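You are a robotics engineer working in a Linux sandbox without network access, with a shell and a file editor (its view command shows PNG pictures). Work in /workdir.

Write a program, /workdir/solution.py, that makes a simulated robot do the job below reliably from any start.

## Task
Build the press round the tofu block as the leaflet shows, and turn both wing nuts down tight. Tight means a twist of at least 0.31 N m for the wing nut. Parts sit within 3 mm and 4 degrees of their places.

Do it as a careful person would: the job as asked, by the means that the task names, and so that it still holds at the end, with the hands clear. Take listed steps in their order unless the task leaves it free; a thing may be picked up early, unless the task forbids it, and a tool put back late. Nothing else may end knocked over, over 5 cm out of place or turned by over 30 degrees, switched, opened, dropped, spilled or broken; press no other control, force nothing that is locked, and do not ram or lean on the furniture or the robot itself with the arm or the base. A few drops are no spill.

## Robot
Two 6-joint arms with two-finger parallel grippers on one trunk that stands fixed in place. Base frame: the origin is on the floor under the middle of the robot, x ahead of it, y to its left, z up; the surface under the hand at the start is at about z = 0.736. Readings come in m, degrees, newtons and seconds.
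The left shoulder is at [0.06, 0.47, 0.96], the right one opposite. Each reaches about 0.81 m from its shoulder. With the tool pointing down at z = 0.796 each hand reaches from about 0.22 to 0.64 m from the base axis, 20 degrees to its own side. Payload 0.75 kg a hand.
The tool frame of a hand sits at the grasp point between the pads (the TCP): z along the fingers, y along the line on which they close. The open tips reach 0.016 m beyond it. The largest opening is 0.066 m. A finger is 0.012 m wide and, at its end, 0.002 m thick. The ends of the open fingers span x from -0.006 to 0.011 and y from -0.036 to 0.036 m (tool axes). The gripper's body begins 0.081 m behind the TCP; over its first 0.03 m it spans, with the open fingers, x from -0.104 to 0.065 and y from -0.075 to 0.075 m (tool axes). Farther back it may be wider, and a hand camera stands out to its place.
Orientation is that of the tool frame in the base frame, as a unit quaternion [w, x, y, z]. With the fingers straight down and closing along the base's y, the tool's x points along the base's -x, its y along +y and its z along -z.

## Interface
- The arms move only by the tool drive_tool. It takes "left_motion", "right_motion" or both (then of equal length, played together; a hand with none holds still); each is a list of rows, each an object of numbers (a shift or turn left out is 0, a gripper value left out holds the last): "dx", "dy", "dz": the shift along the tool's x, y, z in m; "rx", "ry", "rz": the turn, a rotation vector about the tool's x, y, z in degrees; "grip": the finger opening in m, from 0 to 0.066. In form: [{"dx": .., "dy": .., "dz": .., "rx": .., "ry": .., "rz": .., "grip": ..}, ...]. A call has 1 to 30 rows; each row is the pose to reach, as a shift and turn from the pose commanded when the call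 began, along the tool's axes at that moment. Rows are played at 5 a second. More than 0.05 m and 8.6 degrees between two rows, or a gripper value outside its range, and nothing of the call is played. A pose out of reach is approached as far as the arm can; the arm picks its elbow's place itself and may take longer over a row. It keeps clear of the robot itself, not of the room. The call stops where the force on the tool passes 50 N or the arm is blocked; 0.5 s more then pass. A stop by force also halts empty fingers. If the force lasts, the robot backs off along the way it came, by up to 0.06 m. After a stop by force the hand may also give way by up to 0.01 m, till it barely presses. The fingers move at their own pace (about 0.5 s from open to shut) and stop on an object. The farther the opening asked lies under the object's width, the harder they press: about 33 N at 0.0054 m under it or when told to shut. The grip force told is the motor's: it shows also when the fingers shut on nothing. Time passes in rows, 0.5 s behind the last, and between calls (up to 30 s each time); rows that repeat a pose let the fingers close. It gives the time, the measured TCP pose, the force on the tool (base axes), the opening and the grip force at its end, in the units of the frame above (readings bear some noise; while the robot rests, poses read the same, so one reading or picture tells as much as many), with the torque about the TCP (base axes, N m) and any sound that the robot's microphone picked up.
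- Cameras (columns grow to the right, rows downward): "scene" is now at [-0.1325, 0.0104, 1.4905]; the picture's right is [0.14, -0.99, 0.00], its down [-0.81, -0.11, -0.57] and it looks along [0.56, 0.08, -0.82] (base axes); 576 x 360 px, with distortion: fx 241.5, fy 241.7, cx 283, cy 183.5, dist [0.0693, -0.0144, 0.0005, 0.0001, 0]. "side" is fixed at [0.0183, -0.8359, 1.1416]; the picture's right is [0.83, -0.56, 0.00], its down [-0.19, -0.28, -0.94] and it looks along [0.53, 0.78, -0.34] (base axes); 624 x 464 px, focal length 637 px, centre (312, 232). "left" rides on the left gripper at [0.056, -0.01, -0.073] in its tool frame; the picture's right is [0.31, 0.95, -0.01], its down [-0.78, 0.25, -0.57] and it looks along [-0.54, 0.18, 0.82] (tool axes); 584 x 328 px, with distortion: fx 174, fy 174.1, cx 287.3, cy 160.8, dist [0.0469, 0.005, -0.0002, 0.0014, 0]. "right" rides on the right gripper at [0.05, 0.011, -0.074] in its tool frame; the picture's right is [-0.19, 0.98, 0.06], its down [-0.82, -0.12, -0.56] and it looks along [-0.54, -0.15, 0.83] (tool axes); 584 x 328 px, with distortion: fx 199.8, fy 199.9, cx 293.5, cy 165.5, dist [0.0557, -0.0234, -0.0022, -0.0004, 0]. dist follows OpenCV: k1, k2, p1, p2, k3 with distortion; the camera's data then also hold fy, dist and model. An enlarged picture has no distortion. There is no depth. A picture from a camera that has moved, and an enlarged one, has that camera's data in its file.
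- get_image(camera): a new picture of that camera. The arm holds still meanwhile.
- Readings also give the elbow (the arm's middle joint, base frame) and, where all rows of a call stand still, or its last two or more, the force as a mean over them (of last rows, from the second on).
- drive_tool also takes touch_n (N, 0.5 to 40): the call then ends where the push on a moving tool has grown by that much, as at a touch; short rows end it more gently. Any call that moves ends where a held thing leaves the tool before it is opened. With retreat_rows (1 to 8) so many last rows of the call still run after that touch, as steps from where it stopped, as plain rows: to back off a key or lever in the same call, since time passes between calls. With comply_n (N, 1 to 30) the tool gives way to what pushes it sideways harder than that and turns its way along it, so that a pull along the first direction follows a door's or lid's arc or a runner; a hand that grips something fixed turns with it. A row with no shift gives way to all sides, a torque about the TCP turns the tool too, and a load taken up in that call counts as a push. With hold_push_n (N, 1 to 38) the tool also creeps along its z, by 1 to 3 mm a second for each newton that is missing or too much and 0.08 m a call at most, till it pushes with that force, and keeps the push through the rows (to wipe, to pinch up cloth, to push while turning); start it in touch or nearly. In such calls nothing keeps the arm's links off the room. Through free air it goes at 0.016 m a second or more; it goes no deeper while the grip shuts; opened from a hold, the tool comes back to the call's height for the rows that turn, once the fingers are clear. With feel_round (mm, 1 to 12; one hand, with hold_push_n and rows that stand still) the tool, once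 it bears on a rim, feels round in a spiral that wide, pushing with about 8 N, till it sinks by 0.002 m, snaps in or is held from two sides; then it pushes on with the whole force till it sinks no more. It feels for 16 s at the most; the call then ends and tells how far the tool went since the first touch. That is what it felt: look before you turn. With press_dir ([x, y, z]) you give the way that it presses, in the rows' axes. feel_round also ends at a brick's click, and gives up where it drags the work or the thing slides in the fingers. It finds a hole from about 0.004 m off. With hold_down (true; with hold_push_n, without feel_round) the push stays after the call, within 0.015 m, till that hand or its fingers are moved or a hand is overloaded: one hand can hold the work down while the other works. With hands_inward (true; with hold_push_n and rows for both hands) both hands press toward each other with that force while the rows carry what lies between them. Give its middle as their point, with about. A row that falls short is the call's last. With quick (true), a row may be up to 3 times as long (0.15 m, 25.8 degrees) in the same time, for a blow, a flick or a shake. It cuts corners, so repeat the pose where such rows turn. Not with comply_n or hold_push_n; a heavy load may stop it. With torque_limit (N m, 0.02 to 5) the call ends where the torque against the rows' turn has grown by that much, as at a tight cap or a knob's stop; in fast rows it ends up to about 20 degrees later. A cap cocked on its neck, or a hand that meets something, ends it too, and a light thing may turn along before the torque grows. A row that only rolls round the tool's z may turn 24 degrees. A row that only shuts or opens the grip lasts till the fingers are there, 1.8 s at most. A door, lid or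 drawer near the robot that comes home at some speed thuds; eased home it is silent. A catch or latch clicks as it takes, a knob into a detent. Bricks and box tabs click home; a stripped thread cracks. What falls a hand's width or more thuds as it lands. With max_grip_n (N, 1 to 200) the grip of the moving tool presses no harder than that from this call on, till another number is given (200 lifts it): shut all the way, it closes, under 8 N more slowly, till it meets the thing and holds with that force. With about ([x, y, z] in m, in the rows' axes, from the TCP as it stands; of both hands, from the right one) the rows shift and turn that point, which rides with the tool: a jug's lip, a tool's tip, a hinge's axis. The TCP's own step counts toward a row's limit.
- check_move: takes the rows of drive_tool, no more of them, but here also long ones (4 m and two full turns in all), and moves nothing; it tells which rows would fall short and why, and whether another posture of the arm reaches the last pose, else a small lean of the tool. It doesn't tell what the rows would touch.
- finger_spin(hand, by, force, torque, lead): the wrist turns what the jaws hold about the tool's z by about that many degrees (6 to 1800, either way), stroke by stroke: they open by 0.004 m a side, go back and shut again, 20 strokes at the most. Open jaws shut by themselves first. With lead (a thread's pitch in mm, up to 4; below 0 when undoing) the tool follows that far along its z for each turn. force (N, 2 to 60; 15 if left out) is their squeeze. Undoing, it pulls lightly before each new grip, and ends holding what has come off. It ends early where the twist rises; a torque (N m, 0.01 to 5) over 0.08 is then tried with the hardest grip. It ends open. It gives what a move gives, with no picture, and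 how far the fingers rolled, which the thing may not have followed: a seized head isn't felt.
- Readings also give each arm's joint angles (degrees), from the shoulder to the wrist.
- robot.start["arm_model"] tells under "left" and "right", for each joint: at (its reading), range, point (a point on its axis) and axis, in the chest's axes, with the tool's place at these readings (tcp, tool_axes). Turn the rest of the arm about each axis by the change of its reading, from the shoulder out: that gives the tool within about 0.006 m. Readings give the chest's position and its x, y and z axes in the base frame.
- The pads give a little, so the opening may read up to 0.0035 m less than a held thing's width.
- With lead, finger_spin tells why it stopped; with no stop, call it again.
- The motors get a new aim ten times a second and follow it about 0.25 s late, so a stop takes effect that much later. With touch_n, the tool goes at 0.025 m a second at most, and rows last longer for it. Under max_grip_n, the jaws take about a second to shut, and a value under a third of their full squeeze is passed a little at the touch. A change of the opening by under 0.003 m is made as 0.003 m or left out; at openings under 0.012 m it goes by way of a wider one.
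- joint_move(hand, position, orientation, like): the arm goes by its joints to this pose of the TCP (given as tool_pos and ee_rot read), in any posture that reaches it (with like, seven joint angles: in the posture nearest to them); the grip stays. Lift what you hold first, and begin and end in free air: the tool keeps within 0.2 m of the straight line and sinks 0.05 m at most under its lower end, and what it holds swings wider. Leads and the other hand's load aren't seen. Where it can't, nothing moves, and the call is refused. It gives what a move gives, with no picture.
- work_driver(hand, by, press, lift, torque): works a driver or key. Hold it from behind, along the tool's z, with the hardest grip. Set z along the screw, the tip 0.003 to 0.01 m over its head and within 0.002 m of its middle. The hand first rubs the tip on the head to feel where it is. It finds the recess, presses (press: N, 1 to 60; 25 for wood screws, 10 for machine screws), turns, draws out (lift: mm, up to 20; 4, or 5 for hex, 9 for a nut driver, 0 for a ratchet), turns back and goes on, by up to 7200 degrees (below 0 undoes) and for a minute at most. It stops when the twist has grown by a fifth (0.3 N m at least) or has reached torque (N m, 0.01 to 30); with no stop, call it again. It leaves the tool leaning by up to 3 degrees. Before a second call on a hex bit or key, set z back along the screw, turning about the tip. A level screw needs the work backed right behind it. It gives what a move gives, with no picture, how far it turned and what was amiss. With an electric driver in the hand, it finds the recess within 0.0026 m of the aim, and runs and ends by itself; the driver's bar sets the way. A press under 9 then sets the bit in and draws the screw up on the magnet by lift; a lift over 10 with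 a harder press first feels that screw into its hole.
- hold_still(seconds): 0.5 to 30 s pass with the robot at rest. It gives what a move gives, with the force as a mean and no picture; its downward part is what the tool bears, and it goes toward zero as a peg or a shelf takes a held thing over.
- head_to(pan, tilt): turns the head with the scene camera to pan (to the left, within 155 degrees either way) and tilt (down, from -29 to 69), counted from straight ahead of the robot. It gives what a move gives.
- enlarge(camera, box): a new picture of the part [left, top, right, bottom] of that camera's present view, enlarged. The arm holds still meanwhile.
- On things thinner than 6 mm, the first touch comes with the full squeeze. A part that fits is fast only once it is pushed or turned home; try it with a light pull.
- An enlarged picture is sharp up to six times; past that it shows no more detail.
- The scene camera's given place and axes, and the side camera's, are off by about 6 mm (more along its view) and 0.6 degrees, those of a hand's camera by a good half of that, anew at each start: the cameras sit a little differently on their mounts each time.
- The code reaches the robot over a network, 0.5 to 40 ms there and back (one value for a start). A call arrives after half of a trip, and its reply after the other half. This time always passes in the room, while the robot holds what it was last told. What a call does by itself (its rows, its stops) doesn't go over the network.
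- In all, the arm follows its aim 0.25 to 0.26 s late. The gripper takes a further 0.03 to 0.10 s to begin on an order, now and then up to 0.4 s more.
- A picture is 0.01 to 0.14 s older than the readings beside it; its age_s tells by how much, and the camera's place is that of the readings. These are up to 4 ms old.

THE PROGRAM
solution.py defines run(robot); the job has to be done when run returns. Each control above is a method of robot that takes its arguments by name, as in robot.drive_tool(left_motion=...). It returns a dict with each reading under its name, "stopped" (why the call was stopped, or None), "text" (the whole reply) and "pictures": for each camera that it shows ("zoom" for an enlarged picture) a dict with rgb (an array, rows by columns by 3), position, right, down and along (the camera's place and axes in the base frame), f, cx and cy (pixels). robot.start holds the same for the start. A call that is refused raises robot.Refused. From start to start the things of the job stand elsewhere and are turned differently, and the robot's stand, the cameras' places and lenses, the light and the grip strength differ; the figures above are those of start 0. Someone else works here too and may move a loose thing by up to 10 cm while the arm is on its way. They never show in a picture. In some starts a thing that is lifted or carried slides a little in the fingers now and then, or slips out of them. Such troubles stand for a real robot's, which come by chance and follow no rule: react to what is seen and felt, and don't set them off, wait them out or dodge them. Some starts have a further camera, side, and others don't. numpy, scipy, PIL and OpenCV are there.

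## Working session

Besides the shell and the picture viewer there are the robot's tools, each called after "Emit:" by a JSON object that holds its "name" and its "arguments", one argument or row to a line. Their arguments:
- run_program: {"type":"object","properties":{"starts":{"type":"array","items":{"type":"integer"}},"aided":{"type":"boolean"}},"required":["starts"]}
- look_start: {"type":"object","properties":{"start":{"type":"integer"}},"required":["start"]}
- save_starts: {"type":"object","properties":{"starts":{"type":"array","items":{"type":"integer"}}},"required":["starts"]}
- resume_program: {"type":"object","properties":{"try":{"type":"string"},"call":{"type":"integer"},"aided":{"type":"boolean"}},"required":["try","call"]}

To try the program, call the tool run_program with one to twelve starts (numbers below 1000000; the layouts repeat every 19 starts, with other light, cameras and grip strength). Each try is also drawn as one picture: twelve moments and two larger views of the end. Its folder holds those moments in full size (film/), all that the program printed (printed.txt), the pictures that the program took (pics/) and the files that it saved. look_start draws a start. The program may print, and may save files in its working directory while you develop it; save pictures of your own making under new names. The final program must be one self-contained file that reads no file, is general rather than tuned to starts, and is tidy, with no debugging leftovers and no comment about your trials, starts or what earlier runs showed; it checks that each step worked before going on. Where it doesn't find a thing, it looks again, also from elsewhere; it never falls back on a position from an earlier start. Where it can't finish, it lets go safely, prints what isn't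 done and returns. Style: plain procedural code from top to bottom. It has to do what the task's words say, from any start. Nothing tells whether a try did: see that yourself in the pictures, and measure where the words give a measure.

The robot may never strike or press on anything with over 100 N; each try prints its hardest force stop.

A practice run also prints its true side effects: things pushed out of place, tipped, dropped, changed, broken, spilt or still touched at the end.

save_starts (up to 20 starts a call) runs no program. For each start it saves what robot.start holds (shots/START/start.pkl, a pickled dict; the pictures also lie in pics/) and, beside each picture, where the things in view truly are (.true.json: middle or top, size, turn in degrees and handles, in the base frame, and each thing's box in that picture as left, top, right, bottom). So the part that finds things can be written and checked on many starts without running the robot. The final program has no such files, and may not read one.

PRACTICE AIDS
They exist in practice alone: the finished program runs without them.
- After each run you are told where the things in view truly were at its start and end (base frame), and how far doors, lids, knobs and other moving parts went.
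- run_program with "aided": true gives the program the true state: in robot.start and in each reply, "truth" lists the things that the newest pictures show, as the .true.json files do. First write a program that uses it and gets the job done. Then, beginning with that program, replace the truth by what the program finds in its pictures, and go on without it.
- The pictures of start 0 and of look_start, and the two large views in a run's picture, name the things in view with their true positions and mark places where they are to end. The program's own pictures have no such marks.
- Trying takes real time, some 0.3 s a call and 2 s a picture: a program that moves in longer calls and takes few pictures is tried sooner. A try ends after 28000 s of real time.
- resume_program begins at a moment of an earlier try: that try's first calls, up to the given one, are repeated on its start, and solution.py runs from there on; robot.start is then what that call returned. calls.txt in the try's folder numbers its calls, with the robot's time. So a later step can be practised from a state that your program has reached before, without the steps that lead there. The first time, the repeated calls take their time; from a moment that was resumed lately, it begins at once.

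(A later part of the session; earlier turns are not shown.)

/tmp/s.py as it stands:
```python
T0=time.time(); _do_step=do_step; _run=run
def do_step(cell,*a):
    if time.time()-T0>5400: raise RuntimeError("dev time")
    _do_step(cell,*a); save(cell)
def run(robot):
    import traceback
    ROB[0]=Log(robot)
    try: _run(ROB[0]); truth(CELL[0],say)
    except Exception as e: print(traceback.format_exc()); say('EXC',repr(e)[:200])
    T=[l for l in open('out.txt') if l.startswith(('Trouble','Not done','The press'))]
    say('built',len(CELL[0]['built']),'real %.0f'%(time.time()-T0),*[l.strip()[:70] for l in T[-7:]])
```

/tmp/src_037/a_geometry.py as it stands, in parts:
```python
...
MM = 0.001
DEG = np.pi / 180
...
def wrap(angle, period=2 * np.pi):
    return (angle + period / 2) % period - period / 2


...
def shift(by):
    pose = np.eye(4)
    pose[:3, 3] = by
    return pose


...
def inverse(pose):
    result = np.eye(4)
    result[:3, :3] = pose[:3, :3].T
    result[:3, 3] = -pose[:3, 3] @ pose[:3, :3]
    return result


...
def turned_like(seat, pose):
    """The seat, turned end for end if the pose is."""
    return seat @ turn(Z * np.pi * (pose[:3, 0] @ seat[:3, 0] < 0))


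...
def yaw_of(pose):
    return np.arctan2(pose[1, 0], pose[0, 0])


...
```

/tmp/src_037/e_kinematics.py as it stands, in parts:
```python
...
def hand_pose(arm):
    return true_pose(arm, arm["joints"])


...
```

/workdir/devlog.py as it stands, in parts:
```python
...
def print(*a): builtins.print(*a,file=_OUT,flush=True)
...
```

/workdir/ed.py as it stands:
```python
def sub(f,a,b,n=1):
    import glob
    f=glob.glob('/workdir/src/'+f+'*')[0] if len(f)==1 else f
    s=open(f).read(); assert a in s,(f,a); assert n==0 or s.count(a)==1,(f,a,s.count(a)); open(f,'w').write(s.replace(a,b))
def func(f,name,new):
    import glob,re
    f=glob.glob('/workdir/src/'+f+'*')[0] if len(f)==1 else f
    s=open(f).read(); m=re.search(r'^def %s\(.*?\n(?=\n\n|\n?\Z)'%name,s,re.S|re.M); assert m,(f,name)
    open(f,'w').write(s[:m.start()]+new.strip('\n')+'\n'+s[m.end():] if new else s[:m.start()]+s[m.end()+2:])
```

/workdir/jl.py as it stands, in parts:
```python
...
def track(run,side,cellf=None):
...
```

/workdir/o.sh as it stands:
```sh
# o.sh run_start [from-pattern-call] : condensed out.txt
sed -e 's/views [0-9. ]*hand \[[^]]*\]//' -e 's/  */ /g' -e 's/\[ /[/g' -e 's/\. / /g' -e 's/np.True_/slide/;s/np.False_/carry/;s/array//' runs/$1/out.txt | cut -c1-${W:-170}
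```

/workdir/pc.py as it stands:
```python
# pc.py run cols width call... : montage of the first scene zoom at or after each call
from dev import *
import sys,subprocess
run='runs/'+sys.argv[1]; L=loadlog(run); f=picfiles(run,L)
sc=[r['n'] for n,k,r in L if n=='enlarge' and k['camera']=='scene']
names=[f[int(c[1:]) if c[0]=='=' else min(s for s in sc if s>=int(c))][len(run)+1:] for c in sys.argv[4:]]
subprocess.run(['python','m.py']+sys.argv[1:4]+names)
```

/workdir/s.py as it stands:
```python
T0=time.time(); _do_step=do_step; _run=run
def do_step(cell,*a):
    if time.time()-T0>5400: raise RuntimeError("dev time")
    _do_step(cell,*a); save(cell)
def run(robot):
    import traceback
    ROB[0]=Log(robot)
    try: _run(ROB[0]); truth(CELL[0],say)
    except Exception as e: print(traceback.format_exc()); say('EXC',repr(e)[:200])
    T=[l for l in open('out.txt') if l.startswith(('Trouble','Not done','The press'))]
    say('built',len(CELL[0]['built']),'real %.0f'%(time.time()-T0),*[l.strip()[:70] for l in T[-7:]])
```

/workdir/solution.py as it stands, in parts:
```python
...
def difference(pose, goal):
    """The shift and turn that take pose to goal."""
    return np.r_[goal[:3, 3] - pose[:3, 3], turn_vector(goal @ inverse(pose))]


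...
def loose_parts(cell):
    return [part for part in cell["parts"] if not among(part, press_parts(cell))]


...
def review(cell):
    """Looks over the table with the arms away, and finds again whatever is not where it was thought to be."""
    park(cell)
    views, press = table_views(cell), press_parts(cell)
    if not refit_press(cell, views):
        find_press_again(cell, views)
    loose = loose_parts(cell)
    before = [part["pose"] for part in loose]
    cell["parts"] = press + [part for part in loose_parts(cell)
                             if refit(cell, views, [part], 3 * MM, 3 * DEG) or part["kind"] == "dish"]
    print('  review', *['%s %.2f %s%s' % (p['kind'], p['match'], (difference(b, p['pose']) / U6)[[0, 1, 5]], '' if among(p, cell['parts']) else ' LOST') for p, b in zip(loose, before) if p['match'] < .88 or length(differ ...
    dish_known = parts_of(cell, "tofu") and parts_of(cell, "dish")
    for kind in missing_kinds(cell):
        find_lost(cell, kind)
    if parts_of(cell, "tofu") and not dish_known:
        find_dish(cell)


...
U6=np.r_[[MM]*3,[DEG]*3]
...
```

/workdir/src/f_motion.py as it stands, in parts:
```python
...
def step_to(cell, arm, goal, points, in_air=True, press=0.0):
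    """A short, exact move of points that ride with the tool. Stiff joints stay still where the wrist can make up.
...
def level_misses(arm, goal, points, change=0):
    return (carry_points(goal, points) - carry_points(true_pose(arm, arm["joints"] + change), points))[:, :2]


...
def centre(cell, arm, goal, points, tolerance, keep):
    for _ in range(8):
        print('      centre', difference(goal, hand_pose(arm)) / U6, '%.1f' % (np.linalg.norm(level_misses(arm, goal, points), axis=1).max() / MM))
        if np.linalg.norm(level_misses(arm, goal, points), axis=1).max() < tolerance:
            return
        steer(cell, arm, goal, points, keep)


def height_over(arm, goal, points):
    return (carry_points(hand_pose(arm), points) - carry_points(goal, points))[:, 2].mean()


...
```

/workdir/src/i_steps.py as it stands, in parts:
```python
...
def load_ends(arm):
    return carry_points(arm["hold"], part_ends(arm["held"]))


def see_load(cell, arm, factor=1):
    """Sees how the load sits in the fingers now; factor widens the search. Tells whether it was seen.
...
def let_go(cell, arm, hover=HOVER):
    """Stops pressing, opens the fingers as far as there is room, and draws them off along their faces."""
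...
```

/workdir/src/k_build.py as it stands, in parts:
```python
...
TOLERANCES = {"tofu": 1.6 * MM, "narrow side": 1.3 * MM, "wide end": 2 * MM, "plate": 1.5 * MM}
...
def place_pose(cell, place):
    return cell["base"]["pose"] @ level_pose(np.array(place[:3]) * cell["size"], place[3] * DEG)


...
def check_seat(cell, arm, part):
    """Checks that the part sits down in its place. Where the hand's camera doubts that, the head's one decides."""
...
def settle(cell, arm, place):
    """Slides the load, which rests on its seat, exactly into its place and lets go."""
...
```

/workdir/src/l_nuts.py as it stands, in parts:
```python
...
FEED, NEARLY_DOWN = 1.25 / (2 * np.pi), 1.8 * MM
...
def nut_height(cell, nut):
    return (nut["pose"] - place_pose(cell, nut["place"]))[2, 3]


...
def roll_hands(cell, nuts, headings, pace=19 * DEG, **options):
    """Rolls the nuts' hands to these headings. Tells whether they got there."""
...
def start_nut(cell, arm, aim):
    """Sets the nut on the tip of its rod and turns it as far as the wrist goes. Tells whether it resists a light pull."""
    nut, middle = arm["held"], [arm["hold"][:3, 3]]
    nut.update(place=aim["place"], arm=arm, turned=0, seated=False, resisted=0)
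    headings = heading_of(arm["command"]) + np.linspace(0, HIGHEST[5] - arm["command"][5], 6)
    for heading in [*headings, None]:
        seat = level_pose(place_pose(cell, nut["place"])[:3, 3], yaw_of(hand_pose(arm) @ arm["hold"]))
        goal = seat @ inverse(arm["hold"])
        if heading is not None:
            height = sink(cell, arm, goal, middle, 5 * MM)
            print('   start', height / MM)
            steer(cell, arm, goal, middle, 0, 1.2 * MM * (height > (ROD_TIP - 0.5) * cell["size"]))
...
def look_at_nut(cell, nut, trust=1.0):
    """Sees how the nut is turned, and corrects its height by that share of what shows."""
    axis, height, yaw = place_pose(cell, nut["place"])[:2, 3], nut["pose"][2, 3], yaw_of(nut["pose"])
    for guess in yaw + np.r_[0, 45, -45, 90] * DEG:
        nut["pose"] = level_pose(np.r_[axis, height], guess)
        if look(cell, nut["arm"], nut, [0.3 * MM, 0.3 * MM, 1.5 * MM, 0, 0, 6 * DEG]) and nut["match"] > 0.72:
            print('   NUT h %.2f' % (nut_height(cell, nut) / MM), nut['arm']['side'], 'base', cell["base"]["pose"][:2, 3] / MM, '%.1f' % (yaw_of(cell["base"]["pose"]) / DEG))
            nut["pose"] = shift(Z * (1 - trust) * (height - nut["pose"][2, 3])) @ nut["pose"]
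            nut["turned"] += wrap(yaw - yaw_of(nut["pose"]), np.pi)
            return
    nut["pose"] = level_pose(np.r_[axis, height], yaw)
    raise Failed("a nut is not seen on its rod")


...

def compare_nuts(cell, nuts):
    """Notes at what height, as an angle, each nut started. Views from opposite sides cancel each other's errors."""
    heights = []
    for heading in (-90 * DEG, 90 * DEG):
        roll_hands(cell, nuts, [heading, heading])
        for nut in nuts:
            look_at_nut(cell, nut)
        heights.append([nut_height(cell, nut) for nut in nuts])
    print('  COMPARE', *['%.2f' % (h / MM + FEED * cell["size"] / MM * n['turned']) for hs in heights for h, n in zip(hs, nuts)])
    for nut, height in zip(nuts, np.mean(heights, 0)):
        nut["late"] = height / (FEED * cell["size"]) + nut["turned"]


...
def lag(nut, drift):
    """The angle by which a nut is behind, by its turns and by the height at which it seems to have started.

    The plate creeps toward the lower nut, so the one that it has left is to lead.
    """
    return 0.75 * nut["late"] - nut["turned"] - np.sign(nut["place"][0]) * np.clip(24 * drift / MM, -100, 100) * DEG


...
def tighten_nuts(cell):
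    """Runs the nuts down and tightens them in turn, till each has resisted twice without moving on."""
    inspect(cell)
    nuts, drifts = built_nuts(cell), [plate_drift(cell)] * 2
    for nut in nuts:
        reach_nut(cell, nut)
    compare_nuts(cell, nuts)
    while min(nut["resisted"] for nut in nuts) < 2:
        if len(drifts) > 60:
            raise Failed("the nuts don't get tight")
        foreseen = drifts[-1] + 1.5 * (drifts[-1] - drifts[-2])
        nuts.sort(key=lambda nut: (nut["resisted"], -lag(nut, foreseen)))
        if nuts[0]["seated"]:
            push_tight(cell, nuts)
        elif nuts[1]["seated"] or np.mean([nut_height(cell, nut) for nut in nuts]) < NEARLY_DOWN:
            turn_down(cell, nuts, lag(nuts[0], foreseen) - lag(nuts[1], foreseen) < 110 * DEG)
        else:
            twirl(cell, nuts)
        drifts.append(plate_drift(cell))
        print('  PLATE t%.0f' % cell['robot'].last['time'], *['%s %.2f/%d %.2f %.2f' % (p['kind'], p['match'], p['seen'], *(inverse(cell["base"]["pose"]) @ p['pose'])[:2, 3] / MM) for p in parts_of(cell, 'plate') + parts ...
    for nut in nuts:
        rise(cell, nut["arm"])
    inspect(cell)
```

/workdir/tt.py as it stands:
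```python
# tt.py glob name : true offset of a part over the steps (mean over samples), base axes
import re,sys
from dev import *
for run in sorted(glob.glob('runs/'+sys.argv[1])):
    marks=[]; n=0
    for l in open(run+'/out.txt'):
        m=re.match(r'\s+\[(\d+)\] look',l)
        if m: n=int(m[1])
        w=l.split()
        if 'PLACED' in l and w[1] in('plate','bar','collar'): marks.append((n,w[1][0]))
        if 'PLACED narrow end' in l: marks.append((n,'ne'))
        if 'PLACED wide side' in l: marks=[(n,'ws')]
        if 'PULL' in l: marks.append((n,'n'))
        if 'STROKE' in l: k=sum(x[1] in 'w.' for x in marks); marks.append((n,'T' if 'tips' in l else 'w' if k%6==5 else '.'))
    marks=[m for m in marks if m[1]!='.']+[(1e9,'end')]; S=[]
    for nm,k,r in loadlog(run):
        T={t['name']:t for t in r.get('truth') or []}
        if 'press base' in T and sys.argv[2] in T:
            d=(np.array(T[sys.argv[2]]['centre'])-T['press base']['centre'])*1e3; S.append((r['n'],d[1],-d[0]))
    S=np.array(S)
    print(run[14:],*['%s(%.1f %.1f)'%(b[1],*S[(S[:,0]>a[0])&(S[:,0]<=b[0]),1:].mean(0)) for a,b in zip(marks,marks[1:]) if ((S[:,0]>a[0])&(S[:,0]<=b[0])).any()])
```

```bash
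cd /workdir && export PYTHONPATH=$PYTHONPATH:/workdir; cat > /tmp/e.py <<'E'
from ed import *
sub('l','turned=0, seated=False','turned=0, starts=[], seated=False')
sub('l','''            nut["pose"] = shift(Z * (1 - trust) * (height - nut["pose"][2, 3])) @ nut["pose"]
            nut["turned"] += wrap(yaw - yaw_of(nut["pose"]), np.pi)
''','''            nut["turned"] += wrap(yaw - yaw_of(nut["pose"]), np.pi)
            nut["starts"].append(nut_height(cell, nut) + FEED * cell["size"] * nut["turned"])
            nut["pose"] = shift(Z * (1 - trust) * (height - nut["pose"][2, 3])) @ nut["pose"]
''')
sub('l','"""Sees how the nut is turned, and corrects its height by that share of what shows."""','"""Sees how the nut is turned and at what height it must have started. Its height is corrected by that share."""')
func('l','compare_nuts','''def compare_nuts(cell, nuts):
    """Looks at the nuts from opposite sides, which cancels much of the error in their heights."""
    for heading in (-90 * DEG, 90 * DEG):
        roll_hands(cell, nuts, [heading, heading])
        for nut in nuts:
            look_at_nut(cell, nut)
''')
func('l','lag','''def note_lags(cell, nuts, drift):
    """Notes the angle by which each nut is behind, by its turns and by how plainly higher it started than the other.

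    The plate creeps toward the lower nut, so the one that it has left is to lead.
    """
    starts = np.array([np.mean(nut["starts"]) for nut in nuts])
    print('  STARTS %.2f' % ((starts[0] - starts[1]) * np.sign(nuts[1]["place"][0]) / MM))
    for nut, higher in zip(nuts, starts - starts.mean()):
        late = (higher - np.clip(higher, -0.15 * MM, 0.15 * MM)) / (FEED * cell["size"])
        nut["lag"] = late - nut["turned"] - np.sign(nut["place"][0]) * np.clip(24 * drift / MM, -100, 100) * DEG
''')
sub('l','''        foreseen = drifts[-1] + 1.5 * (drifts[-1] - drifts[-2])
        nuts.sort(key=lambda nut: (nut["resisted"], -lag(nut, foreseen)))
''','''        note_lags(cell, nuts, drifts[-1] + 1.5 * (drifts[-1] - drifts[-2]))
        nuts.sort(key=lambda nut: (nut["resisted"], -nut["lag"]))
''')
sub('l','lag(nuts[0], foreseen) - lag(nuts[1], foreseen) < 110','nuts[0]["lag"] - nuts[1]["lag"] < 110')
E
python /tmp/e.py; timeout 280 python tt.py '038*' 'tofu block' | sed 's/  */ /g' | cut -c1-200;  timeout 280 python tt.py '038*' 'pressing plate' | sed 's/  */ /g' | cut -c1-200; for s in 138 152 153 154 155 156 157 158 159 171 172; do grep TRUE runs/038_start$s/out.txt | tail -1 | cut -c1-230; done
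```

```text
138 ne(1.0 -1.0) ne(1.0 -1.0) p(1.0 -1.0) b(1.0 -1.0) c(0.9 -0.9) c(0.1 0.0) n(1.0 0.0) n(0.8 -0.1) w(0.0 -0.1) w(-0.1 0.0) w(-0.2 -0.2) T(0.0 -1.0) T(0.0 -1.0) T(0.0 -0.4) T(-0.6 0.0) T(-0.4 0.0) T(-
152 ne(0.0 0.0) ne(0.0 0.0) p(0.0 0.0) b(0.0 0.0) c(0.0 0.0) c(0.0 0.0) n(0.0 0.0) n(0.0 0.0) w(0.0 0.0) w(0.0 0.0) T(0.0 0.0) T(-0.6 -0.5) T(-0.4 -0.4) T(0.0 0.0) T(-0.6 -0.6) T(-1.0 -1.0) T(-0.6 -0.
153 ne(0.0 0.0) ne(0.0 0.0) p(0.0 0.0) p(0.0 -0.4) b(0.0 -1.0) c(0.0 -1.0) c(0.0 -1.0) n(0.0 -0.5) n(0.0 -0.0) w(0.0 -1.0) w(0.0 -1.0) w(0.0 -1.0) T(0.0 -0.9) T(0.0 0.0) T(0.0 -0.1) T(0.0 0.0) T(0.0 -
154 ne(0.0 0.0) ne(0.0 0.0) p(0.0 0.0) b(0.0 0.0) c(0.0 0.0) c(-0.2 0.0) n(-0.5 0.0) n(-0.1 -0.1) w(-0.0 -0.8) w(-0.5 -0.3) T(-0.5 -0.8) T(-1.0 -0.9) T(-1.0 -0.3) T(-1.0 0.0) end(-0.9 -0.3)
155 ne(-1.0 -1.0) ne(-1.0 -1.0) p(-1.0 -1.0) p(-1.0 -1.0) b(-1.0 -1.0) c(-1.0 -1.0) c(-1.0 -1.0) n(-1.0 -1.0) n(-1.0 -1.0) w(-1.0 -1.0) w(-1.0 -1.0) w(-1.0 -1.0) T(-1.0 -1.0) T(-1.0 -1.0) T(-1.0 -1.0)
156 ne(1.0 0.0) ne(1.0 0.0) p(1.0 0.0) b(1.0 0.0) c(1.0 0.0) c(1.0 0.0) n(1.0 0.0) n(0.7 0.0) w(0.0 0.0) w(0.0 0.0) w(0.0 0.0) T(0.0 0.0) T(0.0 0.0) T(0.1 -0.1) T(0.6 0.0) T(1.0 0.0) end(1.0 -0.6)
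157 ne(-1.0 0.0) ne(-1.0 0.0) p(-1.0 -0.2) p(-1.0 -2.0) b(-1.0 -2.0) c(-1.0 -2.0) c(-1.0 -2.0) n(-1.0 -2.0) n(-1.0 -2.0) w(0.0 -2.0) w(0.0 -2.0) w(0.0 -2.0) T(0.0 -2.0) T(-0.7 -2.0) T(-1.0 -2.0) T(-1.
158 ne(0.0 1.0) ne(0.0 1.0) p(0.0 1.0) b(0.0 1.0) c(0.0 1.0) c(0.0 1.0) n(0.0 1.0) n(0.0 0.9) w(0.5 0.0) w(1.0 0.0) w(1.0 0.4) T(1.0 1.0) T(0.4 1.0) T(0.0 1.0) T(0.0 1.0) end(0.0 0.8)
159 ne(0.0 0.0) ne(0.0 0.0) p(0.0 0.0) b(0.0 0.0) c(0.0 0.0) c(0.0 0.0) n(0.0 0.0) n(0.0 -0.1) w(0.0 -1.0) w(0.0 -1.0) w(0.0 -1.0) T(0.0 -1.0) T(0.0 -0.9) T(0.0 -1.6) T(0.0 -1.4) T(0.0 -1.0) T(0.0 -1.
160
171 ne(2.0 1.0) ne(2.0 1.0) p(2.0 1.0) b(2.0 1.0) c(2.0 1.0) c(2.0 1.0) n(1.7 0.5) n(2.0 0.0) w(2.0 0.0) w(2.0 0.0) T(2.0 0.0) T(2.0 0.0) T(2.0 0.0) T(2.0 0.0) T(2.0 0.6) T(2.0 0.3) end(1.5 0.2)
172 ne(0.0 0.0) ne(0.0 0.0) p(0.0 0.0) b(0.0 0.0) c(0.0 0.0) c(0.0 0.2) n(0.0 1.0) n(0.0 1.0) w(0.0 1.0) w(0.0 1.0) w(0.0 1.0) T(0.0 1.0) T(0.0 0.5) T(0.0 0.6) T(0.0 1.0) T(-0.9 0.1) end(-0.7 0.0)
138 ne(-174.0 -367.0) ne(-174.0 -367.0) p(-132.9 -190.2) b(1.0 -1.0) c(1.0 -1.0) c(1.0 -0.9) n(1.0 -0.5) n(0.8 -1.0) w(0.0 -1.0) w(0.0 -1.0) w(0.0 -0.5) T(0.0 -1.0) T(0.0 -1.0) T(0.0 -1.0) T(0.0 -1.0)
152 ne(-191.0 -274.0) ne(-191.0 -274.0) p(-76.4 -109.6) b(1.0 0.0) c(1.0 0.0) c(1.0 0.0) n(1.0 -0.5) n(1.0 -1.0) w(1.0 -1.0) w(1.0 -1.0) T(1.0 -1.0) T(1.0 -1.0) T(1.0 -0.4) T(0.4 -0.6) T(-0.9 -1.6) T(
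153 ne(-259.0 -307.0) ne(-259.0 -307.0) p(-90.0 -107.3) p(-0.4 -0.6) b(0.0 0.0) c(0.1 0.0) c(1.0 0.0) n(1.0 0.0) n(1.0 0.0) w(1.0 0.0) w(1.0 0.0) w(1.0 0.0) T(1.0 0.0) T(1.0 0.0) T(0.4 0.0) T(0.0 0.0)
154 ne(-236.0 -271.0) ne(-236.0 -271.0) p(-148.1 -177.3) b(1.0 -1.0) c(1.0 -1.0) c(0.8 -1.0) n(0.5 -1.1) n(0.9 -2.0) w(0.8 -1.9) w(-0.2 -1.5) T(0.0 -2.0) T(0.0 -1.9) T(-0.6 -1.9) T(-0.5 -2.0) end(-0.3
155 ne(-164.0 -354.0) ne(-164.0 -354.0) p(-108.2 -167.2) p(1.4 -1.6) b(1.0 -1.0) c(1.0 -1.0) c(1.0 -1.0) n(1.0 -1.0) n(1.0 -1.0) w(1.0 -1.0) w(1.0 -1.0) w(1.0 -1.0) T(1.0 -1.0) T(1.0 -1.0) T(1.0 -1.0)
156 ne(-228.0 -380.0) ne(-228.0 -380.0) p(-131.8 -197.4) b(1.0 1.0) c(1.0 1.0) c(1.0 1.0) n(1.0 1.0) n(0.7 1.0) w(0.0 1.0) w(0.0 1.0) w(0.0 1.0) T(0.0 1.0) T(0.0 1.0) T(0.0 0.5) T(0.0 0.0) T(0.0 0.0) 
157 ne(-171.0 -366.0) ne(-171.0 -366.0) p(-118.6 -178.0) p(-0.2 -1.2) b(-1.0 1.0) c(-1.0 1.0) c(-1.0 1.0) n(-1.0 1.0) n(-1.0 1.0) w(-1.0 0.0) w(-1.0 0.0) w(-1.0 0.0) T(-0.8 0.0) T(-0.7 0.0) T(-1.0 -0.
158 ne(-244.0 -290.0) ne(-244.0 -290.0) p(-92.6 -110.0) b(0.0 0.9) c(0.0 0.0) c(0.0 0.0) n(-0.1 0.0) n(-0.8 0.0) w(0.0 0.0) w(0.0 0.0) w(0.0 0.0) T(0.0 0.0) T(-0.6 0.0) T(-1.0 0.0) T(-1.0 0.0) end(-1.
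159 ne(-265.0 -284.0) ne(-265.0 -284.0) p(-90.2 -96.7) b(0.0 0.0) c(0.0 0.0) c(0.0 0.0) n(0.0 0.0) n(-0.2 0.0) w(0.0 0.0) w(0.0 0.0) w(0.0 0.0) T(0.0 0.0) T(0.0 -0.5) T(0.0 -0.9) T(-0.6 -0.5) T(-1.1 0
160
171 ne(-194.0 -271.0) ne(-194.0 -271.0) p(-73.8 -103.1) b(1.0 0.0) c(1.0 0.0) c(0.9 0.0) n(0.0 0.0) n(0.0 0.0) w(0.0 0.0) w(0.0 0.0) T(0.0 0.0) T(0.6 0.0) T(0.2 -0.6) T(0.6 -0.3) T(1.0 0.0) T(1.0 0.0)
172 ne(-255.0 -304.0) ne(-255.0 -304.0) p(-114.2 -137.1) b(0.0 -2.0) c(0.0 -2.0) c(0.0 -1.8) n(0.0 -1.0) n(0.0 -1.0) w(0.0 -1.0) w(0.0 -1.0) w(0.0 -1.0) T(0.0 -1.0) T(0.0 -1.0) T(0.0 -1.0) T(0.0 -1.0)
   TRUE yaw -91.0 t 0.7 ns 1.0 ns 1.3 we 0.8 we 1.9 ws 1.7 ws 0.9 ne 1.7 ne 0.8 p 1.4 b 1.0 c 1.3 c 0.7 n 1.0 n 1.3
   TRUE yaw -92.0 t 1.3 ns 0.5 ns 2.2 we 0.7 we 1.6 ws 1.0 ws 1.0 ne 1.1 ne 1.6 p 1.5 b 1.5 c 1.7 c 0.7 n 0.9 n 1.0
   TRUE yaw -90.0 t 1.1 ns 0.6 ns 0.6 we 1.2 we 0.4 ws 0.4 ws 1.3 ne 0.4 ne 1.2 p 2.3 b 2.3 c !(0.3 0.0 -2.5 -0) c !(-0.3 1.0 -2.5 -0) n !(0.3 -1.0 -2.3 0) n 2.3
   TRUE yaw -97.0 t 1.0 ns 1.3 ns 0.2 we 1.1 we 1.0 ws 1.2 ws 1.1 ne 1.0 ne 1.4 p 2.1 b 1.0 c 1.1 c 1.3 n 1.0 n 1.0
   TRUE yaw -91.0 t !(2.0 1.0 -0.7 0) ns 1.1 ns 0.8 we 1.8 we 1.1 ws 0.7 ws 0.4 ne 0.8 ne 1.8 p 1.3 b !(1.0 2.0 -0.8 0) c !(1.1 1.9 -1.3 0) c 1.0 n 1.1 n 1.1
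   TRUE yaw -91.0 t 1.5 ns 0.7 ns 0.8 we 0.4 we 1.4 ws 1.1 ws 1.3 ne 1.4 ne 1.5 p 0.3 b 0.6 c 1.3 c 1.3 n 1.1 n 0.3
   TRUE yaw -91.0 t 2.1 ns 0.9 ns 0.8 we 1.4 we 1.1 ws 1.7 ws 0.7 ne 1.2 ne 1.2 p 1.0 b 0.3 c 1.0 c 0.6 n 0.5 n 0.8
   TRUE yaw -94.0 t 0.1 ns 0.8 ns 0.6 we 0.7 we 0.8 ws 0.9 ws 0.6 ne 1.5 ne 0.8 p 1.0 b 2.3 c 1.3 c 1.0 n 1.1 n 0.9
   TRUE yaw -93.0 t 2.2 ns 1.2 ns 1.5 we 1.7 we 0.5 ws 1.4 ws 1.6 ne 1.0 ne 2.0 p 1.6 b 1.8 c 2.2 c 1.2 n 1.6 n 1.5
   TRUE yaw -94.0 t 1.0 ns 0.7 ns 0.7 we 1.0 we 1.1 ws 0.8 ws 0.8 ne 1.0 ne 1.0 p 0.1 b 1.0 c 1.8 c 0.5 n 1.0 n 1.4
   TRUE yaw -95.0 t 0.1 ns 0.8 ns 0.8 we 0.4 we 0.7 ws 0.6 ws 1.0 ne 1.9 ne 0.3 p 2.3 b 1.4 c 1.6 c 0.9 n 0.4 n 1.1
```

```bash
cd /workdir && export PYTHONPATH=$PYTHONPATH:/workdir; for s in 157 155 153; do W=120 ./o.sh 038_start$s | awk '/^PLAN plate/{f=1} /^PLAN (bar|collar)/{f=0} f' | awk '/sink 1[0-9]/{g=1} g' | grep -v 'sink 1[0-9]' | sed 's/ns .* p /.. p /' | head -$([ $s = 157 ] && echo 48 || echo 0); done; grep -h -B1 -A0 'ADJUST plate' runs/038*/out.txt | sed 's/  */ /g;s/ns .* ne /.. ne /' | cut -c1-150; grep -h 'PLACED plate' runs/038*/out.txt
```

```text
 sink 9.1 [-0.1 -0.8 8.5 -0.5 0.6 -0.1]
 sink 6.9 [-0.7 -1.3 4 -0.8 0.9 -0.1]
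 centre [-0.4 -2.8 4 -0.8 0.9 -0.2] 3.4
 centre [0.2 -1 3.8 -0.3 0.8 -0.3] 1.3
 centre [0.2 -1 3.8 -0.3 0.8 -0.3] 1.3
 centre [0.2 -1 3.8 -0.3 0.8 -0.3] 1.3
 centre [0.2 -1 3.8 -0.3 0.8 -0.3] 1.3
 centre [0.2 -1 3.8 -0.3 0.8 -0.3] 1.3
 centre [0.2 -1 3.8 -0.3 0.8 -0.3] 1.3
 centre [0.2 -1 3.8 -0.3 0.8 -0.3] 1.3
 sink 1.6 [-0.7 -1.4 -1 -0.4 1 0.1]
 [758] look plate m 0.85/190 moved [-0.2 -0.1 0.3 0.4 -0.2 -0 ]
 [758] look plate m 0.85/190 moved [0.8 -0.1 -1.2 1.7 -0.2 0.8]
 [758] look plate m 0.58/178 moved [0.9 -1.2 -3.4 -1.2 -0.9 0.3]
 [758] look plate m 0.45/171 moved [0.6 1.5 -2.3 2.7 -1.2 0.7]
 centre [-0.9 -1.5 -0.7 0 0.8 0 ] 2.0
 centre [0.8 0.4 -1 0.5 0.4 0 ] 0.9
 centre [0.8 -0.7 -1 0.3 0.4 0 ] 0.8
 centre [-0.7 -0.7 -1.2 0.2 0.9 -0.1] 1.5
 centre [0.3 -0.5 -1.1 0.2 0.6 0 ] 0.4
 opened 39.4
 [767] look plate m 0.96/239 moved [1.2 0.5 0.8 0.3 -0.5 0 ]
 PLACED plate [1.4 0.2 -0.3 0.5 0 0 ]
 TRUE yaw -91.0 t !(1.0 2.0 0.7 1) .. p 2.0
 checkpoint 768
 INSPECT t 0.00 [-0.5 -0.5 0.4] ns 1.00 [0.9 -0.8 -0.2] ns 0.84 [0.2 -0.8 0.2] wd 0.94 [0.5 -0.8 0.2] wd 0.96 [0.7 -1.4 
ADJUST plate 0.0 right at [0 0 17.] tilt 0 lean 0 w24 o40
 [773] look plate m 0.92/237 moved [-0.2 0.2 0 0 0 0 ]
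 centre [0.4 1.3 0.9 0.1 0.3 0.1] 1.4
 sink 2.1 [-0.2 -0.5 2.4 -0 0.2 -0 ]
 sink -0.1 [-1.1 -1.5 -0.6 -0.4 0.5 -0 ]
 centre [-1.1 -1.5 -0.6 -0.4 0.5 -0 ] 2.0
 centre [0 0.4 -1 0.1 0.2 0.3] 0.6
 pick miss [-0 -0.4 1 -0.1 -0.2 -0.3] opening 23.3 of 24.305947945321787
 [781] look plate m 0.88/222 moved [0.5 -0.3 -0.3 0.6 0 0.2]
 [781] look plate m 0.88/223 moved [0.6 -0.3 -0.3 0.6 0.1 0.1]
 [781] look plate m 0.49/191 moved [0.5 -6.3 -1.8 -4 -0.8 0.2]
 [781] look plate m 0.37/201 moved [0.6 0.4 -0.9 1.1 0.3 0.6]
 centre [1.8 -0.2 -0.2 0.6 0 0.1] 1.9
 centre [1.2 -0.1 -0.1 0.7 0.2 0 ] 1.1
 centre [0.8 -0.4 -0.2 0.7 0.3 -0 ] 0.6
 opened 39.300000000000004
 [788] look plate m 0.97/201 moved [-1.8 -0.3 0.3 -0.3 -0.3 0.1]
 PLACED plate [-1.2 -0.5 0.1 0.4 0.1 0.1]
 INSPECT t 0.00 [-0.3 -0.5 0.4] ns 0.86 [1 -0.8 -0.3] ns 0.82 [0.3 -0.8 0.2] wd 0.97 [0.5 -1.2 -0.3] wd 0.86 [0.8 -1.8 -
 INSPECT t 0.00 [-0.5 -0.3 -0. ] .. ne 0.97 [ 0.9 -0. 0. ] p 0.97 [ 0.5 -1.4 -0.7]
ADJUST plate 0.0 right at [ 0. 0. 18.] tilt 0 lean 0 w26 o42
--
 INSPECT t 0.00 [ 0.3 -1.3 -0.1] .. ne 0.99 [0.4 0.3 0.3] p 0.99 [1.5 1.4 0.1]
ADJUST plate 0.0 right at [ 0. 0. 17.] tilt 0 lean 0 w25 o41
--
 INSPECT t 0.00 [-0.5 -0.5 0.4] .. ne 0.94 [ 0.4 -1.1 -0. ] p 0.97 [ 1.5 0. -0. ]
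ADJUST plate 0.0 right at [ 0. 0. 17.] tilt 0 lean 0 w24 o40
   PLACED plate [ 0.8  0.4 -0.7  0.3  0.   0.3]
   PLACED plate [ 0.6  0.9 -0.3  0.3  0.3 -0.2]
   PLACED plate [ 0.3 -1.2 -0.1  0.6  0.2 -0.4]
   PLACED plate [-0.1 -0.1 -0.1 -0.1 -0.1 -0. ]
   PLACED plate [ 0.6  0.8 -0.2  0.4  0.6 -0.1]
   PLACED plate [ 1.5  1.4 -0.1  0.1  0.3  0.2]
   PLACED plate [ 0.4  0.6 -0.1 -0.2  0.5 -0.3]
   PLACED plate [-1.1  0.4 -0.3  0.5  0.2  0.1]
   PLACED plate [ 1.4  0.2 -0.3  0.5  0.   0. ]
   PLACED plate [-1.2 -0.5  0.1  0.4  0.1  0.1]
   PLACED plate [ 0.5 -0.6 -0.7  0.7  0.1  0.2]
   PLACED plate [-0.3  0.3 -0.2 -0.2  0.  -0.1]
   PLACED plate [-0.1  0.2 -0.2  0.4  0.1  0.2]
   PLACED plate [ 0.9  0.2 -0.3  0.5  0.2  0.1]
```

```bash
cd /workdir && export PYTHONPATH=$PYTHONPATH:/workdir; cat > /tmp/e.py <<'E'
from ed import *
func('k','settle','''def settle(cell, arm, place):
    """Slides the load, which is at its seat, exactly into its place and lets go. The plate is kept off the tofu."""
    part = arm["held"]
    if part["kind"] in TOLERANCES and see_load(cell, arm):
        goal, ends = turned_like(place_pose(cell, place), part["pose"]) @ inverse(arm["hold"]), load_ends(arm)
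        height = height_over(arm, goal, ends)
        if part["kind"] == "plate" and height < 0.5 * MM:
            step_to(cell, arm, shift(Z * (2 * MM - height)) @ hand_pose(arm), ends, False)
        if abs(level_misses(arm, goal, ends)).max() > 3.5 * MM:
            step_to(cell, arm, goal, ends, False)
        centre(cell, arm, goal, ends, 0.45 * TOLERANCES[part["kind"]], 1)
    let_go(cell, arm, 0.055)
    part["place"] = place
    check_seat(cell, arm, part)
''')
E
python /tmp/e.py; cat build.py lint.py; grep -n "print(\|log\b" src/*.py | grep -v "^[^ ]* *print('" | cut -c1-170; cat src/j_base.py
```

```text
# build.py [script.py|-] [run_dir call]  -> dev solution.py
import sys,glob,pickle,zlib,base64,json
from dev import loadpic
s=''.join(open(f).read() for f in sorted(glob.glob('/workdir/src/*.py')))+open('/workdir/devlog.py').read()
if len(sys.argv)>2:
    run=sys.argv[2]; cell=pickle.load(open('%s/cell%03d.pkl'%(run,int(sys.argv[3])),'rb')); st=run.split('start')[1].split('_')[0].strip('/')
    first=sorted(glob.glob(f'/workdir/runs/*_start{st}/pics/000_left.png'))[0]
    pics={c:loadpic(first.replace('left',c)) for c in('left','right','scene')}
    for p in pics.values(): p['rgb']=p['rgb'].shape
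    s+='CALL=%d\n'%int(sys.argv[3])
    s+='STATE=%r\n'%base64.b64encode(zlib.compress(pickle.dumps((cell,pics))))
if sys.argv[1]!='-': s+=open(sys.argv[1]).read()
open('/workdir/solution.py','w').write(s); compile(s,'s','exec')
# undefined global names / unused functions in a file
import sys,ast,builtins,symtable,re
src=open(sys.argv[1]).read(); top=symtable.symtable(src,'s','exec'); G={s.get_name() for s in top.get_symbols() if s.is_assigned() or s.is_imported() or s.is_namespace()}
def walk(t):
    for s in t.get_symbols():
        if s.is_global() and s.is_referenced() and s.get_name() not in G and not hasattr(builtins,s.get_name()): print('UNDEFINED',s.get_name(),'in',t.get_name())
    for c in t.get_children(): walk(c)
walk(top)
for g in sorted(G):
    if len(re.findall(r'\b%s\b'%g,src))<2 and g!='run': print('UNUSED',g)
tree=ast.parse(src); F={n.name:n for n in tree.body if isinstance(n,ast.FunctionDef)}
for n in ast.walk(tree):
    if isinstance(n,ast.Call) and isinstance(n.func,ast.Name) and n.func.id in F and not any(isinstance(a,ast.Starred) for a in n.args):
        a=F[n.func.id].args; k=len(n.args)+len(n.keywords)*(a.kwarg is None)
        if k<len(a.args)-len(a.defaults) or (k>len(a.args) and not a.vararg): print('ARGS',n.func.id,'line',n.lineno)
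for f in F.values():
    st={n.id for n in ast.walk(f) if isinstance(n,ast.Name) and isinstance(n.ctx,ast.Store)}|{a.arg for a in f.args.args}; ld={n.id for n in ast.walk(f) if isinstance(n,ast.Name) and isinstance(n.ctx,ast.Load)}
    if st-ld-{'_'}: print('unused local',f.name,st-ld-{'_'})
    if st&set(F): print('shadows',f.name,st&set(F))
src/c_vision.py:55:    tints = np.log(colours[:, 0] / colours[:, 2])
src/g_look.py:106:        if not found or found[0]["match"] < 0.9: print('  search', kind, [('%.2f' % f['match'], (f['pose'][:3, 3] / MM).round()) for f in found[:2]])
src/j_base.py:54:        print(difference(hand_pose(arm), track[-1] @ grip) / U6)
src/l_nuts.py:212:    log = []
src/l_nuts.py:217:        log.append('%.1f:%.2f' % ((heading_of(arm["joints"]) - last) / DEG + 45, -arm["twist"]))
src/n_run.py:84:            print(f"Trouble in letting go: {trouble}.")
src/n_run.py:91:    print(f"Not done: {', '.join(faults)}." if faults else "The press is built and both nuts are tight.")
src/n_run.py:110:            print(f"Trouble: {trouble}.")
# ---------------------------------------------------------------- bringing the base within reach

def rod_grip(cell, arm, poses):
    """The best grip low on the nearer rod for taking the base through these poses, and its cost."""
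    base = cell["base"]
    end = np.sign(base["pose"][:3, 0] @ Y * arm["shoulder"][1])
    grips = pinch_poses(np.r_[end * ROD_X, 0, 45] * cell["size"],
                        *combinations(range(0, 360, 10), (25, 35, 45, 52), [0], (0, 180))) @ shift(Z * 8 * MM)
    costs = sum(hand_costs(arm, pose @ grips, 0.036, obstacles(cell, base) + [dict(base, pose=pose)], 0.012)
                for pose in poses)
    return grips[costs.argmin()], costs.min()


def base_track(cell, goal):
    return np.array([between(cell["base"]["pose"], goal, share) for share in np.linspace(0, 1, 9)])


def best_stand(cell):
    """Where both arms reach over the base best, with the fewest parts in the way there."""
    base, options = cell["base"], []
    yaw = np.sign(yaw_of(base["pose"])) * 90 * DEG
    for y in np.arange(-0.07, 0.011, 0.005):
        track = base_track(cell, level_pose(cell["front"] + (0.126, y, 0), yaw))
        blockers = [part for part in cell["parts"][1:] if gaps(base["shape"], track[1:], [part]).min() < 8 * MM]
        options.append((len(blockers) + 30 * abs(y + 0.035), track, blockers))
    return min(options, key=lambda option: option[0])[1:]


def pull_base(cell):
    base = cell["base"]
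    track, blockers = best_stand(cell)
    for part in blockers:
        group = with_dish(cell, part)
        motions = free_motions(cell, group, [dict(base, pose=pose) for pose in track])
        plan = staging_plan(cell, group, motions, 0)
        print('ASIDE', part['kind'], plan['cost'])
        if not np.isfinite(plan["cost"]):
            raise Failed(f"the {part['kind']} is in the base's way")
        stage(cell, plan)
    grips = []
    for arm in cell["arms"]:
        grip, cost = rod_grip(cell, arm, track[::2])
        if not np.isfinite(cost):
            raise Failed("the rods can't be reached")
        grips.append(grip)
        arm["grip"] = 0.036
        travel(cell, arm, joints_for(arm, shift(Z * HOVER) @ base["pose"] @ grip))
        if not look(cell, arm, base, [3 * MM, 3 * MM, 0, 0, 0, 2 * DEG]):
            raise Failed("the base is not where it was")
        move_straight(cell, arm, base["pose"] @ grip, 8 * MM)
        set_grip(cell, arm, 0, 15)
    follow(cell, [(arm, joints_for(arm, track[1:] @ grip)) for arm, grip in zip(cell["arms"], grips)], 6 * MM, False)
    for arm, grip in zip(cell["arms"], grips):
        print(difference(hand_pose(arm), track[-1] @ grip) / U6)
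    base["pose"] = shift(np.mean([difference(track[-1] @ grip, hand_pose(arm))[:3] * [1, 1, 0]
                                  for arm, grip in zip(cell["arms"], grips)], 0)) @ track[-1]
    for arm in cell["arms"]:
        set_grip(cell, arm, 0.036)
        rise(cell, arm)
    if not look(cell, cell["arms"][1], base, [6 * MM, 6 * MM, 0, 0, 0, 3 * DEG]):
        raise Failed("the base did not follow")
    cell["pulled"] = True
```

```bash
cd /workdir && export PYTHONPATH=$PYTHONPATH:/workdir; cat > /tmp/e.py <<'E'
from ed import *
sub('j','''    for arm, grip in zip(cell["arms"], grips):
        print(difference(hand_pose(arm), track[-1] @ grip) / U6)
''','')
sub('l','    log = []\n','    log = []  # DEV\n')
sub('l','+ 45, -arm["twist"]))\n','+ 45, -arm["twist"]))  # DEV\n')
sub('g','for f in found[:2]])\n','for f in found[:2]])  # DEV\n')
sub('g','''    loose = loose_parts(cell)
    before = [part["pose"] for part in loose]
''','''    loose = loose_parts(cell)  # DEV
    before = [part["pose"] for part in loose]  # DEV
''')
E
python /tmp/e.py; cat > final.py <<'E'
# final.py out : the finished program, without the lines for development
import glob,re,sys
text='\n\n\n'.join(open(f).read().strip('\n') for f in sorted(glob.glob('/workdir/src/*.py')))+'\n'
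text=''.join(l for l in text.splitlines(True) if not re.match(r" *print\('",l) and not l.rstrip().endswith('# DEV'))
compile(text,'s','exec'); open(sys.argv[1],'w').write(text)
E
python final.py /tmp/final.py; python lint.py /tmp/final.py; wc /tmp/final.py; grep -n 'print' /tmp/final.py | cut -c1-120; awk 'length>120{print NR": "length}' /tmp/final.py | wc -l; awk 'length>125{print NR": "length}' /tmp/final.py | wc -l; python build.py s.py; python lint.py solution.py
```

```text
  2755  17452 136581 /tmp/final.py
2723:            print(f"Trouble in letting go: {trouble}.")
2730:    print(f"Not done: {', '.join(faults)}." if faults else "The press is built and both nuts are tight.")
2749:            print(f"Trouble: {trouble}.")
11
0
UNDEFINED STATE in new_cell
UNUSED begin
```

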